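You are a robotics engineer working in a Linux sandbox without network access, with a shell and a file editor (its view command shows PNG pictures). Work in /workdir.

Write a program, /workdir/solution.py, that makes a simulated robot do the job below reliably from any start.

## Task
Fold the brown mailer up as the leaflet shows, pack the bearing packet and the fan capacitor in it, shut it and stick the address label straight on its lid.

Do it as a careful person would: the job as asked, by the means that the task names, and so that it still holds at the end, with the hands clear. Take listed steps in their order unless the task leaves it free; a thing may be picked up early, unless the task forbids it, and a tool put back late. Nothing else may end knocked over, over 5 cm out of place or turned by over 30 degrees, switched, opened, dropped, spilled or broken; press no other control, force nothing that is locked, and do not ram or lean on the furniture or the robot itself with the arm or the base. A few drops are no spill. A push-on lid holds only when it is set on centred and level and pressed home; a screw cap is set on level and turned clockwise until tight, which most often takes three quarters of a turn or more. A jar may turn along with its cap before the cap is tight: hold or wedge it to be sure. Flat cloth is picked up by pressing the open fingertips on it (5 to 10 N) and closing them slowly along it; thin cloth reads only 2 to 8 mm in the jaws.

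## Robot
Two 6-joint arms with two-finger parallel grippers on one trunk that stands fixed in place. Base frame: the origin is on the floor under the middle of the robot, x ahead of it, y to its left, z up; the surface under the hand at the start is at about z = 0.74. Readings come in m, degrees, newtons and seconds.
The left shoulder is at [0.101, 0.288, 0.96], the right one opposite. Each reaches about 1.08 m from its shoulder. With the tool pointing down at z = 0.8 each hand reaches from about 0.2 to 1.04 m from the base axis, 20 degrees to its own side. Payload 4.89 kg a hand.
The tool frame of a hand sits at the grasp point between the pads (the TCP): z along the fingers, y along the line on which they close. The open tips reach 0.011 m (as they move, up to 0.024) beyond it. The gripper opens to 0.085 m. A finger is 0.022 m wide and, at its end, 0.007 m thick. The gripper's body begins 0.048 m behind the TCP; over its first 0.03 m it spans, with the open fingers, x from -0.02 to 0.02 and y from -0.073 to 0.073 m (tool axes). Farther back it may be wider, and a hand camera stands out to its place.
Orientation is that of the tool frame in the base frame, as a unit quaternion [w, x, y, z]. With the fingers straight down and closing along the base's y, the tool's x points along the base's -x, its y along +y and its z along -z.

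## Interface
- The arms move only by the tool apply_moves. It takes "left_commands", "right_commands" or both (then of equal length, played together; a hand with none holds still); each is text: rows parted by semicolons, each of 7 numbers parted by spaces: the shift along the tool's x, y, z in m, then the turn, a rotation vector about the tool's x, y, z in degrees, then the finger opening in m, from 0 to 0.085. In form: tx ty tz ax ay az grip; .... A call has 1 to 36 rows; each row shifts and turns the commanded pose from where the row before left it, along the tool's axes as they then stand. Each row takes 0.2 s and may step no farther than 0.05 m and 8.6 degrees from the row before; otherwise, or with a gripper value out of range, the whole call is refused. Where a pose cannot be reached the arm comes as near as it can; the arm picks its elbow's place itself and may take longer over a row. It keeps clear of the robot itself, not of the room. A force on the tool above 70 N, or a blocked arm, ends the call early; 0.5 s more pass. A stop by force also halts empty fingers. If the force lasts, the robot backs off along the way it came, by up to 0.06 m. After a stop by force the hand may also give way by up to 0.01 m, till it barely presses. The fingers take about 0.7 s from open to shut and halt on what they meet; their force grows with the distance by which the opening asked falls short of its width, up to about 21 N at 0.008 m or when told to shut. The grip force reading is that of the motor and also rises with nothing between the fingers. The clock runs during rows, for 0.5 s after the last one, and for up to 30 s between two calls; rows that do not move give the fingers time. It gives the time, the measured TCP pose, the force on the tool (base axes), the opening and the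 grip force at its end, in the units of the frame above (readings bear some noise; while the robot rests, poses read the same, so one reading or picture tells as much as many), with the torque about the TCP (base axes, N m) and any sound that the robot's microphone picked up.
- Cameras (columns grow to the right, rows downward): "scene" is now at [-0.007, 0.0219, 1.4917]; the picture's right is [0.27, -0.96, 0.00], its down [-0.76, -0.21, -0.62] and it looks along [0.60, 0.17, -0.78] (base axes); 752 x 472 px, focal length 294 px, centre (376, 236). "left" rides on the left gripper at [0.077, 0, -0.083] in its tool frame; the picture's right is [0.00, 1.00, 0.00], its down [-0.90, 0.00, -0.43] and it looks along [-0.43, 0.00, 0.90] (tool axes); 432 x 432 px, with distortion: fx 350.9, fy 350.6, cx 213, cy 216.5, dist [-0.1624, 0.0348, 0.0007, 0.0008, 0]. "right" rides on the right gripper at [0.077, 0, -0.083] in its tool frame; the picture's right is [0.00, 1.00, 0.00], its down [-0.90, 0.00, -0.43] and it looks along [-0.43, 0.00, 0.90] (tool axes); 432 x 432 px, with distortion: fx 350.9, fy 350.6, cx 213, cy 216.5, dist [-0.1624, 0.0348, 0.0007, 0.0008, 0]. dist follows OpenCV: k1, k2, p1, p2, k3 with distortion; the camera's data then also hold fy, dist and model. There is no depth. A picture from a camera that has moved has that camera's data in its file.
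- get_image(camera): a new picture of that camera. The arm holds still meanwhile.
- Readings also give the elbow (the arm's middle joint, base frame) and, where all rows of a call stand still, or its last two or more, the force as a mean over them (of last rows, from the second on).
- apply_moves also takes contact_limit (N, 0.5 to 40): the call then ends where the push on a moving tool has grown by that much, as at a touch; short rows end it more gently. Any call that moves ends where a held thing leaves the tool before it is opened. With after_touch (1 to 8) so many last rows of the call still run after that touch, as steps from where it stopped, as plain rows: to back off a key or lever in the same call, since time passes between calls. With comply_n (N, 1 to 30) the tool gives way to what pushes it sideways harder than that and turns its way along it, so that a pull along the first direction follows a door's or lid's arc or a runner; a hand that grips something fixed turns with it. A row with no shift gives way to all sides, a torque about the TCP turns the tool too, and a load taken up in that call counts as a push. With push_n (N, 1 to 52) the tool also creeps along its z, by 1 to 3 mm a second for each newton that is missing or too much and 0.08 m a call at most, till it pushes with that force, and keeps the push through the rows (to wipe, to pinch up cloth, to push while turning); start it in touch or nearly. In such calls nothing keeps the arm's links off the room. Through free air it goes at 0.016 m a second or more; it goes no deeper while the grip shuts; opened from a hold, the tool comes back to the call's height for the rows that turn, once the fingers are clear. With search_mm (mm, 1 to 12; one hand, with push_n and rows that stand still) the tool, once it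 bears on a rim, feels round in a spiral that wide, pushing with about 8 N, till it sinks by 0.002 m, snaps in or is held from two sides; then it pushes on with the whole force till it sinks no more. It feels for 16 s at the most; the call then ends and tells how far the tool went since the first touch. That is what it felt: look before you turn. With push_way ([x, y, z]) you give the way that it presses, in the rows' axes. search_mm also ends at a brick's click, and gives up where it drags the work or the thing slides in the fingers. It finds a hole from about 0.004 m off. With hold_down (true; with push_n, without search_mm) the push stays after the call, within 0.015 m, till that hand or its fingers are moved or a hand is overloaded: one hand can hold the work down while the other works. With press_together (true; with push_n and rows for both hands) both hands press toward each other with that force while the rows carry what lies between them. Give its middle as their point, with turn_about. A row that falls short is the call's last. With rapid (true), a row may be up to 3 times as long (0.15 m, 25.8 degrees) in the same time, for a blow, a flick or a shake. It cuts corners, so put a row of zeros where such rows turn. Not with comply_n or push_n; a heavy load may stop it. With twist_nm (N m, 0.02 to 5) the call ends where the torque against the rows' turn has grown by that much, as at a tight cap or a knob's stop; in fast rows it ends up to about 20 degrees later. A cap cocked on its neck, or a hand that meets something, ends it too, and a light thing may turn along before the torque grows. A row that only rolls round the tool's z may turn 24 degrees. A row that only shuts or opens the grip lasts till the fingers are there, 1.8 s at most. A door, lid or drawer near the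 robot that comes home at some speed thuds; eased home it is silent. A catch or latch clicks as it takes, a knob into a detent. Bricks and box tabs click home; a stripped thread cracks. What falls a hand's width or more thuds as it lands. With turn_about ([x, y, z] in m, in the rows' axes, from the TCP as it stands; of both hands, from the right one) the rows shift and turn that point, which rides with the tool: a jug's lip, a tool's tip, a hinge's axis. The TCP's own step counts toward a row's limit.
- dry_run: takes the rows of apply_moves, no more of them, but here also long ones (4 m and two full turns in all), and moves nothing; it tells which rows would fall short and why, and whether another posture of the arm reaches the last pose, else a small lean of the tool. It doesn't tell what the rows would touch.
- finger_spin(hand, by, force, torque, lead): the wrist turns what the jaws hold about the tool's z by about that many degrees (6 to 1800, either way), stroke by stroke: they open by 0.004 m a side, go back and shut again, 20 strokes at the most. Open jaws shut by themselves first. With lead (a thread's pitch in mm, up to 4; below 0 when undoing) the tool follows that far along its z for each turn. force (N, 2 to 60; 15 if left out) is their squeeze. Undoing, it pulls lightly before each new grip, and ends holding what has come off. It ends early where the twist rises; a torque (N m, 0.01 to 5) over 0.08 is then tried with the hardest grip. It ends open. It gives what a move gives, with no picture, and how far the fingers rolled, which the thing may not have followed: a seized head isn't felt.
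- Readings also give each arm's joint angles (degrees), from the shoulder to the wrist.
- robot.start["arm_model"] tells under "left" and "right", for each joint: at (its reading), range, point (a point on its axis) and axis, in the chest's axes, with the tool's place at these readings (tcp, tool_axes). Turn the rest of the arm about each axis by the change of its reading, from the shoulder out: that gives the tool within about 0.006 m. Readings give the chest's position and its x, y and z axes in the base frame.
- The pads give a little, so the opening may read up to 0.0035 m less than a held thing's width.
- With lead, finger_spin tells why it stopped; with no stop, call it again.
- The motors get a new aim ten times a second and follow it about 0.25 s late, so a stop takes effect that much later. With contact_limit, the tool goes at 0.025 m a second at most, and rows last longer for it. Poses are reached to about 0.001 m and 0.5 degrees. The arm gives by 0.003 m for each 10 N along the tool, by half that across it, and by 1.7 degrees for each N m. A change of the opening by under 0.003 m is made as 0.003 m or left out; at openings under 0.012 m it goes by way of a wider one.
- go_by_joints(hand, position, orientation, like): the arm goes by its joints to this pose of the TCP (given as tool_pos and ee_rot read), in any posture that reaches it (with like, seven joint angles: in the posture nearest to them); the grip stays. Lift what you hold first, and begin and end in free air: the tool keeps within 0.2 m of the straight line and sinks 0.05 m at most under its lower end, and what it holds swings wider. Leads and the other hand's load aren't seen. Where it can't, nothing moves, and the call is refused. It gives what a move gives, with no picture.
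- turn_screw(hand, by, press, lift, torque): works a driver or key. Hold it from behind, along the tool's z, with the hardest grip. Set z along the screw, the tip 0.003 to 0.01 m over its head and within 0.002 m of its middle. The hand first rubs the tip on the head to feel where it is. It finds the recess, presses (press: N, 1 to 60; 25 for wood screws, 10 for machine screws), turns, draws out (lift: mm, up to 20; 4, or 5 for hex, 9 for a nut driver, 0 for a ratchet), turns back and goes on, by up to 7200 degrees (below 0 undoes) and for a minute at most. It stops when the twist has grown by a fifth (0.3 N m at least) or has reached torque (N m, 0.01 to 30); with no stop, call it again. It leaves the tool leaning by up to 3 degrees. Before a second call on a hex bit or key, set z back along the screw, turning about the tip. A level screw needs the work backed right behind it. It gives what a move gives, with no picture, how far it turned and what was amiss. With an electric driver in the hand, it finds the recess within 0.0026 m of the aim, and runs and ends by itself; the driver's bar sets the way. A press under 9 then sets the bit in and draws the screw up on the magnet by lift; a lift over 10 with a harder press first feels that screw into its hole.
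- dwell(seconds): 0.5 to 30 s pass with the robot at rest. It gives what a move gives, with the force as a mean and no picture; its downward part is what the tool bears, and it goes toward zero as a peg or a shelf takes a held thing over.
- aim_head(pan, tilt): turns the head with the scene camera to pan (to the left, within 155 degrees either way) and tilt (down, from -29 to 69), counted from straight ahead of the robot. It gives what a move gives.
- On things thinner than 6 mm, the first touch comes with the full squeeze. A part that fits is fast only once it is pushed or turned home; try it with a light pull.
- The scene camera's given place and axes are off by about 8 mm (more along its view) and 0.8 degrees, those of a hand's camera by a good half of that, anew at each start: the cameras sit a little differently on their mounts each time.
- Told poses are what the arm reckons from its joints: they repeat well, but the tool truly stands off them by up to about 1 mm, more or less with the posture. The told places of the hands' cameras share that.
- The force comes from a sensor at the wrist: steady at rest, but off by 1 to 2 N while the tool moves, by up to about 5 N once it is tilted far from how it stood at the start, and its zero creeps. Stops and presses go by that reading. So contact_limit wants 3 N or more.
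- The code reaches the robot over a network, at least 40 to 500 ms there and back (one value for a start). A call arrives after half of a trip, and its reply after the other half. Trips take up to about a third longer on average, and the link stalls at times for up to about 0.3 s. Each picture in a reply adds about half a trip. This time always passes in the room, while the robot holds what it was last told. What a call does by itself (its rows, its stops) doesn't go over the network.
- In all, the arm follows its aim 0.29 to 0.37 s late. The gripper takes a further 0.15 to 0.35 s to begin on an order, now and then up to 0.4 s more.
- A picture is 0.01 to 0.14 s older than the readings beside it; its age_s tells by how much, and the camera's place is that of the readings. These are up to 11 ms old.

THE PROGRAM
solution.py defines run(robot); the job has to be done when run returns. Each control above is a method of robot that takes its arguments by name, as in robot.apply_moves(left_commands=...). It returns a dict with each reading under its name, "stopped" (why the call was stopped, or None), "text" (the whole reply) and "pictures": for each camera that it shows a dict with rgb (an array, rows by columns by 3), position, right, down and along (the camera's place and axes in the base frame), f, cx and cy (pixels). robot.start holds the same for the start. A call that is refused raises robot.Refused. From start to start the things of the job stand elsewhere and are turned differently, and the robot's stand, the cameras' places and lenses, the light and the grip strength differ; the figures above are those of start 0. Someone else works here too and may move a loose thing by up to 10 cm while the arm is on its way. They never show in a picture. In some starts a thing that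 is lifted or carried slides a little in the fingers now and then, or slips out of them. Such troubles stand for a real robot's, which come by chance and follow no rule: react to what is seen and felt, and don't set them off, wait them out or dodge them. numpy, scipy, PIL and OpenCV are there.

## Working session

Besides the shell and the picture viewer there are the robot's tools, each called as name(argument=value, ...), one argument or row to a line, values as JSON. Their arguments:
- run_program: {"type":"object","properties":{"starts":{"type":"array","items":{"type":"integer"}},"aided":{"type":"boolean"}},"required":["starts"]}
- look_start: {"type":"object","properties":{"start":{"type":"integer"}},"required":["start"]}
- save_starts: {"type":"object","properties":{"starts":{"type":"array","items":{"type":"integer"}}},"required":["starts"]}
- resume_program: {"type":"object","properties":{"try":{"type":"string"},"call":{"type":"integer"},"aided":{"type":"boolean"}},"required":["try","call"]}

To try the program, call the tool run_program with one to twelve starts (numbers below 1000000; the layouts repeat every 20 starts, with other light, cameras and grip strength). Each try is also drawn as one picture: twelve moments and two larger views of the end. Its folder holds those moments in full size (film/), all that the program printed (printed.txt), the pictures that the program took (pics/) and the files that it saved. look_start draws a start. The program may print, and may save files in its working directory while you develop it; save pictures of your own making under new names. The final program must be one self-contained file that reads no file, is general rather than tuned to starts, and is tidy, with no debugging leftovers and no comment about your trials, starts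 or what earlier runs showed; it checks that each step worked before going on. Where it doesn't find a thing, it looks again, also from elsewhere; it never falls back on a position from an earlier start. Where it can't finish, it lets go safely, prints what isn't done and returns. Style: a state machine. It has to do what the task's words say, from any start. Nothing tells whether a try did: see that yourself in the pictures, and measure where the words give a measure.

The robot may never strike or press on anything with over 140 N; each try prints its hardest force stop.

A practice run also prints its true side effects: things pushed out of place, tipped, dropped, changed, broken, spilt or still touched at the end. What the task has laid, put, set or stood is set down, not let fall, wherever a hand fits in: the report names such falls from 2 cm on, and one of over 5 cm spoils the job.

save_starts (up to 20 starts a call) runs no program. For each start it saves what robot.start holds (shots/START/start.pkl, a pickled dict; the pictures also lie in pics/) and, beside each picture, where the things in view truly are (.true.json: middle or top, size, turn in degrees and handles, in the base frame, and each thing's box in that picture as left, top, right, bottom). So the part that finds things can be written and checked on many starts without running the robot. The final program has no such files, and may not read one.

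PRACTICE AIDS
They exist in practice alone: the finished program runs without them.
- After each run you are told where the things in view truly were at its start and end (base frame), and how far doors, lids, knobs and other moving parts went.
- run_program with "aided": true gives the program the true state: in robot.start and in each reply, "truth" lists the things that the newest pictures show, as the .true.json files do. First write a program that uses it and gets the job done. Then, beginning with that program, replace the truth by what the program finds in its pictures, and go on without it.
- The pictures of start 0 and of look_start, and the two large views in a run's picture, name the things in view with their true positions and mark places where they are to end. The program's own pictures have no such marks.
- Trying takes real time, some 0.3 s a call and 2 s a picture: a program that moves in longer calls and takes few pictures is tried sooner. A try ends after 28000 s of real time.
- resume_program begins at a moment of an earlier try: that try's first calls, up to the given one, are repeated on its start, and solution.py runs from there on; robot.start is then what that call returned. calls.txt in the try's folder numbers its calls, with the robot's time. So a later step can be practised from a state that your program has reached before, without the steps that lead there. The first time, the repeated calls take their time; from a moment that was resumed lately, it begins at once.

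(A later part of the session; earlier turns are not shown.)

View /workdir/dev/v.png

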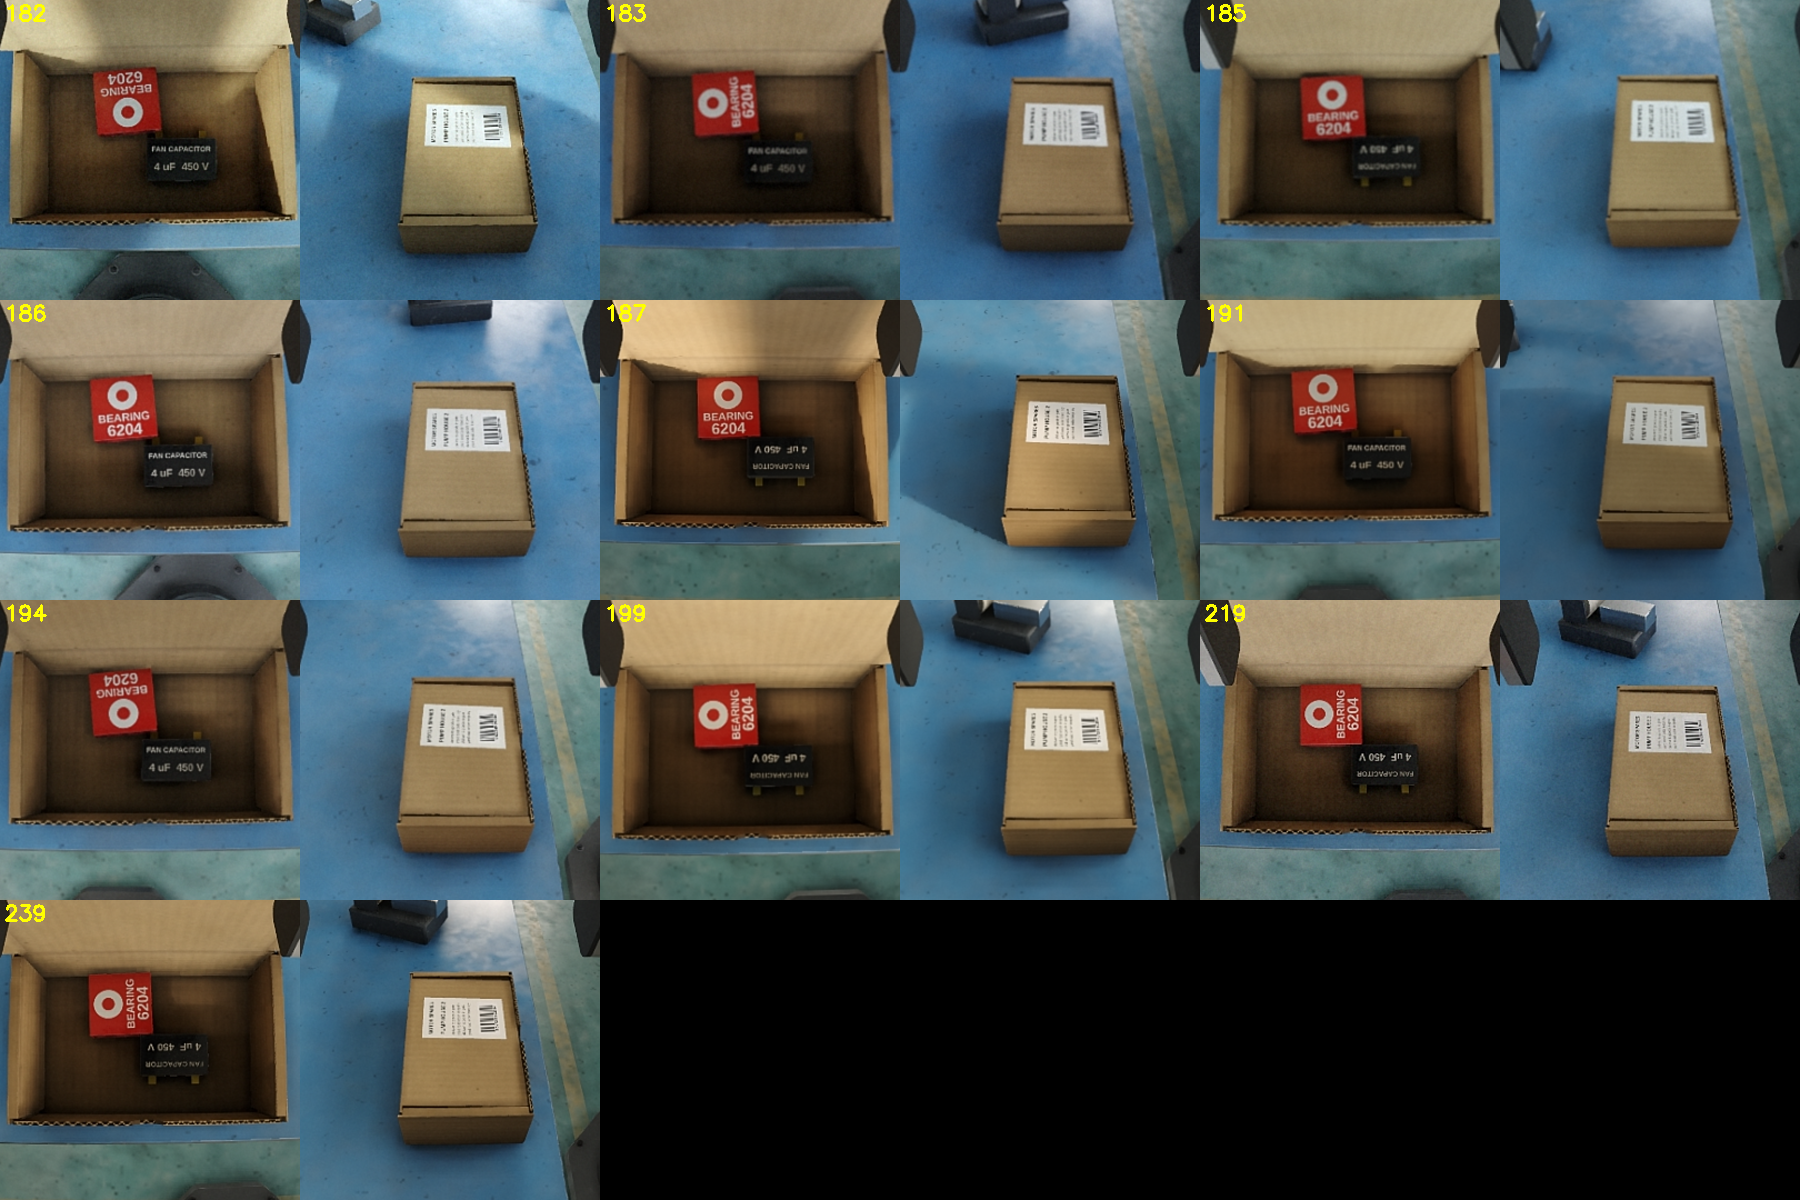

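```bash
cd /workdir && cmp solution.py dev/clean_119.py && echo same && wc solution.py && sed -n 1,330p solution.py
```

```text
same
 1884 11185 96786 solution.py
"""Folds a flat mailer, packs two goods in it, shuts it and sticks a label on its lid.

Lengths are in mm, angles in degrees and forces in N. A thing's own axes are u, v and z,
with z counted up from the table. On the mailer u runs from the middle of the bottom
toward the lid and v to the left.
"""
import itertools
import re
from collections import Counter, namedtuple
from functools import cached_property

import cv2
import numpy as np
from scipy.sparse import coo_matrix
from scipy.sparse.csgraph import dijkstra
from scipy.spatial.transform import Rotation

LEFT, RIGHT = 1, -1
SIDES = (LEFT, RIGHT)
HAND = {LEFT: "left", RIGHT: "right"}
TABLE = 740.0
ALONG, ACROSS, UP = np.eye(3)


class Trouble(Exception):
    """A step did not go as it should."""


# ---------------------------------------------------------------- geometry

def vec(*values):
    return np.array(values, float)


def cos(angle):
    return np.cos(np.radians(angle))


def sin(angle):
    return np.sin(np.radians(angle))


def wrap(angle, period=360):
    return (angle + period / 2) % period - period / 2


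def blend(key, table):
    """The values that lie at a key between the rows of a table."""
    return [np.interp(key, list(table), column) for column in zip(*table.values())]


def rotation(vector):
    """The matrix of a rotation vector."""
    return cv2.Rodrigues(np.radians(np.asarray(vector, float)))[0]


def rotation_vector(matrix):
    return Rotation.from_matrix(matrix).as_rotvec(degrees=True)


class Frame:
    """Upright axes that stand on the table."""

    def __init__(self, x=0.0, y=0.0, yaw=0.0):
        self.origin = vec(x, y, TABLE)
        self.yaw = yaw
        self.axes = rotation(UP * yaw)

    @classmethod
    def of(cls, state):
        return cls(state["x"], state["y"], state["yaw"])

    def point(self, local):
        return self.origin + np.asarray(local, float) @ self.axes.T

    def local(self, point):
        return (point - self.origin) @ self.axes

    def state(self, u=0.0, v=0.0, yaw=0.0):
        """The place in the base frame of a thing that lies at u, v and is turned by yaw in this frame."""
        x, y, _ = self.point((u, v, 0))
        return {"x": x, "y": y, "yaw": wrap(self.yaw + yaw)}

    def place_of(self, state):
        """The inverse of `state`."""
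        return vec(*self.local(Frame.of(state).origin)[:2], wrap(state["yaw"] - self.yaw))


# ---------------------------------------------------------------- the things

Panel = namedtuple("Panel", "outline parent hinge axis", defaults=(None, None, None))


def symmetric(points):
    return points + [(u, -v) for u, v in reversed(points)]


def rectangle(length, width):
    return symmetric([(-length / 2, width / 2), (length / 2, width / 2)])


CARD = 3.0
HALF_DEPTH, HALF_WIDTH = 61.6, 98.2
WALL, LID, TUCK = 63.0, 119.7, 55.7
EAR_HINGE, EAR_END, WING_HINGE = 95.0, 151.0, 87.0
WALL_TOP, RIM, BOX_TOP = 64.6, 6.7, 66.0
LID_HINGE = vec(63.0, 0, WALL_TOP)
LABEL_FREE, LABEL_DROOP = 71.0, 37.0


def mailer_panels():
    """The blank's panels as they lie flat; those that come in pairs are named with their side."""
    panels = {
        "bottom": Panel(rectangle(2 * HALF_DEPTH, 2 * HALF_WIDTH)),
        "front": Panel(symmetric([(-122, 96), (-HALF_DEPTH, 96)]), "bottom", -HALF_DEPTH * ALONG, ACROSS),
        "back": Panel(symmetric([(HALF_DEPTH, 96), (124.6, 96)]), "bottom", HALF_DEPTH * ALONG, -ACROSS),
        "lid": Panel(symmetric([(124.6, WING_HINGE), (244.3, WING_HINGE)]), "back", 124.6 * ALONG, -ACROSS),
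        "tuck": Panel(symmetric([(244.3, 81), (282, 81), (295, 76), (300, 63)]), "lid", 244.3 * ALONG, -ACROSS),
    }
    ear = [(63, EAR_HINGE), (63, EAR_END), (105, EAR_END), (118, 127), (120.3, EAR_HINGE)]
    wing = [(128, WING_HINGE), (130.5, 97), (139, 111), (157, 126.5), (179, 139.5), (218, 139.5), (237, WING_HINGE)]
    for side in SIDES:
        for name, parent, outline in (
            ("front ear", "front", [(-u, v) for u, v in ear]),
            ("back ear", "back", ear[:2] + [(u + 1.5, v) for u, v in ear[2:]]),
            ("wing", "lid", wing),
            ("outer", "bottom", [(-HALF_DEPTH, HALF_WIDTH), (-HALF_DEPTH, 161.3),
                                 (HALF_DEPTH, 161.3), (HALF_DEPTH, HALF_WIDTH)]),
            ("top", ("outer", side), [(-58, 161.3), (-58, 168), (58, 168), (58, 161.3)]),
            ("inner", ("top", side), [(-57.5, 168), (-54.4, 227.5), (54.4, 227.5), (57.5, 168)]),
        ):
            panels[name, side] = Panel([(u, side * v) for u, v in outline], parent,
                                       side * outline[0][1] * ACROSS, side * ALONG)
    return panels


class Shape:
    """Convex panels of one colour and thickness, joined by hinges.

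    A state of it is a dict of x, y, yaw and, where they are not zero, its height z, its
    pitch and the angles of its hinges. Of each panel, the first `sides` edges are looked for.
    """

    def __init__(self, colour, thickness, spacing, panels, sides=None):
        self.colour, self.thickness, self.panels = colour, thickness, panels
        self.corners = [np.array([(u, v, z * thickness / 2) for u, v in panel.outline for z in (-1, 1)])
                        for panel in panels.values()]
        owners, points, headings = [], [], []
        for index, panel in enumerate(panels.values()):
            corners = np.array([(u, v, 0.0) for u, v in panel.outline])
            for start, end in zip(corners[:sides], np.roll(corners, -1, axis=0)):
                length = np.linalg.norm(end - start)
                count = max(1, round(length / spacing))
                for share in (np.arange(count) + 0.5) / count:
                    owners.append(index)
                    points.append(start + share * (end - start))
                    headings.append((end - start) / length)
        self.owners, self.points, self.headings = np.array(owners), np.array(points), np.array(headings)

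    def places(self, state):
        """The rotations and shifts of all panels."""
        places = {}
        for name, panel in self.panels.items():
            if panel.parent is None:
                axes = rotation(UP * state["yaw"]) @ rotation(ACROSS * state.get("pitch", 0))
                places[name] = axes, vec(state["x"], state["y"], TABLE + state.get("z", 0) + self.thickness / 2)
            else:
                axes, shift = places[panel.parent]
                fold = rotation(panel.axis * state.get(name, 0))
                places[name] = axes @ fold, shift + axes @ (panel.hinge - fold @ panel.hinge)
        return tuple(np.array(part) for part in zip(*places.values()))

    def place(self, state, owners, points):
        axes, shifts = self.places(state)
        return np.einsum("nij,nj->ni", axes[owners], points) + shifts[owners]


MAILER = Shape("card", CARD, 7, mailer_panels())
LABEL = Shape("white", 0.2, 4, {"label": Panel(rectangle(90, 60))})
STUCK_LABEL = Shape("white on card", 0.2, 4, LABEL.panels)
HELD_LABEL = Shape("white on card", 0.2, 4, {
    "pinch": Panel(rectangle(1, 1)),
    "label": Panel(symmetric([(0, 30), (LABEL_FREE, 30)]), "pinch", np.zeros(3), UP)}, sides=3)
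TABLE_EDGE = Shape("table", 0.0, 8, {"top": Panel([(0, -450), (0, 450), (200, 450), (200, -450)])}, sides=1)

# A good is gripped across its length, which lies along its u. Its footprint takes in the
# capacitor's terminals on either side. `berth` is where it is set down in the box, `shove`
# how far it is then slid away from the tuck flap's way, and `lean` tips the wrist off the lid.
Good = namedtuple("Good", "shape length footprint period berth shove lean")
GOODS = {
    "bearing packet": Good(Shape("red", 18, 4, {"body": Panel(rectangle(52, 52))}),
                           52, rectangle(52, 52), 90, (29, 22), 0, -18),
    "fan capacitor": Good(Shape("black", 19, 4, {"body": Panel(rectangle(55, 32))}),
                          55, rectangle(55, 50), 180, (-26, -22), 15, 0),
}


# ---------------------------------------------------------------- vision

CARD_COLOUR = vec(145, 123, 87)
TABLE_TONES = -0.67, 0.22, 150.0
Colour = namedtuple("Colour", "contrast inside outside")
Outline = namedtuple("Outline", "owners points pixels normals")


class View:
    """One picture, freed of its distortion and its colour cast.

    `mount` holds the camera's shift and turn off its told place, and last the pixels by
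    which its blur widens the card. `gain` holds a factor for each colour.
    """

    def __init__(self, picture, mount, gain):
        self.mount = mount
        self.origin = 1000 * np.array(picture["position"], float)
        self.axes = np.array([picture["right"], picture["down"], picture["along"]], float)
        self.focal = vec(picture["f"], picture.get("fy", picture["f"]))
        self.centre = vec(picture["cx"], picture["cy"])
        self.rgb = np.asarray(picture["rgb"] * gain, np.float32)
        if "dist" in picture:
            self.undistort(np.array(picture["dist"], float))
        self.size = np.array(self.rgb.shape[1::-1])

    def undistort(self, coefficients, border=30):
        def matrix():
            return np.array([[self.focal[0], 0, self.centre[0]], [0, self.focal[1], self.centre[1]], [0, 0, 1]])

        before = matrix()
        self.centre = self.centre + border
        size = tuple(length + 2 * border for length in self.rgb.shape[1::-1])
        maps = cv2.initUndistortRectifyMap(before, coefficients, None, matrix(), size, cv2.CV_32FC1)
        self.rgb = cv2.remap(self.rgb, *maps, cv2.INTER_LINEAR)

    def project(self, points):
        seen = ((points - self.origin) @ self.axes.T - self.mount[:3]) @ rotation(self.mount[3:6])
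        return self.centre + self.focal * seen[..., :2] / np.maximum(seen[..., 2:], 1)

    @staticmethod
    def sample(image, pixels):
        pixels = np.clip(pixels, -1e4, 1e4).astype(np.float32)
        return cv2.remap(image.astype(np.float32, copy=False), pixels[..., 0], pixels[..., 1], cv2.INTER_LINEAR)

    @cached_property
    def colours(self):
        """For each colour: a picture that steps down at a thing's edge, and what counts as in and out."""
        smooth = cv2.GaussianBlur(self.rgb, (0, 0), 0.8)
        red, green, blue = np.moveaxis(smooth + 8, -1, 0)
        warmth, blueness, redness = np.log(red / blue), np.log(blue / green), np.log(red / green)
        bluish = (warmth < -0.25) & (blueness > 0.07)
        table_warmth, table_blueness, level = TABLE_TONES
        if bluish.sum() > 500:
            table_warmth, table_blueness, level = (np.median(part[bluish]) for part in (warmth, blueness, blue))
        brightness, whiteness = np.maximum(red, blue) / level, np.minimum(red, blue) / level
        brown = warmth - (table_warmth + 0.6) / 2
        cool = (brown < -0.12) & (brightness > 0.2)
        greenish = (redness < -0.05) & (brightness > 0.2)
        table = (brown < -0.25) & (blueness > table_blueness - 0.14) & (brightness > 0.25)
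        card = (brown > 0.17) & (redness < 0.45) & (brightness > 0.25)
        ground = (warmth < -0.1) & (blueness > 0) & (brightness > 0.25) | (warmth > 0.33) & (redness < 0.5)
        white = (whiteness > 0.65) & (np.abs(warmth - 0.07) < 0.24)
        tint = (blue - green) / (level * (1 - np.exp(-table_blueness)))

        def printed(mask, around):
            """The colour of a thing whose print leaves gaps in it."""
            mask = cv2.morphologyEx(mask.astype(np.uint8), cv2.MORPH_CLOSE, np.ones((7, 7), np.uint8))
            return Colour(cv2.GaussianBlur(mask.astype(np.float32), (0, 0), 1), mask > 0, around & (mask == 0))

        return {
            "table": Colour(tint / 2, table & (tint > 0.55), ~card & (tint < 0.55)),
            "ground": Colour(tint / 2, table & (warmth < table_warmth + 0.25), ~table),
            "card": Colour((red - np.exp(table_warmth) * blue) / level, card & ~greenish, cool | greenish),
            "red": printed((redness > 0.65) | (redness > 0.45) & (red - green > 0.3 * level), ground),
            "black": printed((brightness < 0.55) & (warmth > 0.8 * table_warmth) & (warmth < 0.2), ground),
            "white": Colour(whiteness, white, ~white & (cool | (brightness < 0.5)) & ~card),
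            "white on card": printed(white, ground),
        }

    def silhouette(self, shape, state):
        mask = np.zeros(self.rgb.shape[:2], np.uint8)
        for corners, axes, shift in zip(shape.corners, *shape.places(state)):
            pixels = np.clip(self.project(corners @ axes.T + shift), -1e4, 1e4)
            cv2.fillConvexPoly(mask, cv2.convexHull(np.round(16 * pixels).astype(np.int32)), 1, shift=4)
        return mask

    def outline(self, shape, state, margin=2.5):
        """The points of the shape that lie on its outline in this picture, with their outward normals."""
        mask = self.silhouette(shape, state)

        def pixels_of(points):
            return self.project(shape.place(state, shape.owners, points))

        middle = pixels_of(shape.points)
        heading = pixels_of(shape.points + shape.headings) - middle
        normals = heading[:, ::-1] * (1, -1) / (np.linalg.norm(heading, axis=1, keepdims=True) + 1e-9)
        half = UP * shape.thickness / 2
        upward = np.where(np.sum((pixels_of(shape.points + half) - middle) * normals, axis=1) > 0, 1, -1)
        parts = []
        for sign in (1, -1):
            points = shape.points + sign * upward[:, None] * half
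            pixels = pixels_of(points)
            across = pixels[:, None] + vec(-1, margin, 2 * margin)[:, None] * sign * normals[:, None]
            covered = self.sample(mask, across)
            keep = (covered[:, 0] > 0.5) & (covered[:, 1:].max(axis=1) < 0.5)
            keep &= np.all((pixels > 6) & (pixels < self.size - 6), axis=1)
            keep &= self.sample(self.rgb[..., 2], across).min(axis=1) > 0
            parts.append((shape.owners[keep], points[keep], pixels[keep], sign * normals[keep]))
        return Outline(*(np.concatenate(column) for column in zip(*parts)))

    def edges(self, colour, pixels, normals, reach):
        """How far out along each normal the colour ends; nan where it does not."""
        if not len(pixels):
            return np.zeros(0)
        offsets = np.arange(-reach - 2.5, reach + 2.6, 0.5)
        across = pixels[:, None] + offsets[:, None] * normals[:, None]
        contrast, inside, outside = (self.sample(image, across) for image in self.colours[colour])
        step = contrast[:, 3:-7] - contrast[:, 7:-3]
        offsets = offsets[5:-5]
        before, peak, after = step[:, :-2], step[:, 1:-1], step[:, 2:]
        valid = (inside[:, 1:-11] > 0.4) & (outside[:, 11:-1] > 0.4)
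        valid &= (peak >= before) & (peak > after) & (peak > 0.05)
        score = valid * peak / (1 + (2 * offsets[1:-1] / reach) ** 2)
        best = np.arange(len(score)), score.argmax(axis=1)
        bend = np.minimum(before[best] - 2 * peak[best] + after[best], -1e-6)
        found = offsets[1:-1][best[1]] + 0.25 * (before[best] - after[best]) / bend
        return np.where(valid[best], found, np.nan)


def search(shape, views, state, shifts, turns, blur):
    """The best match of the shape's outline among the given shifts and turns of a state."""
    scores = np.zeros((len(turns), len(shifts)))
```

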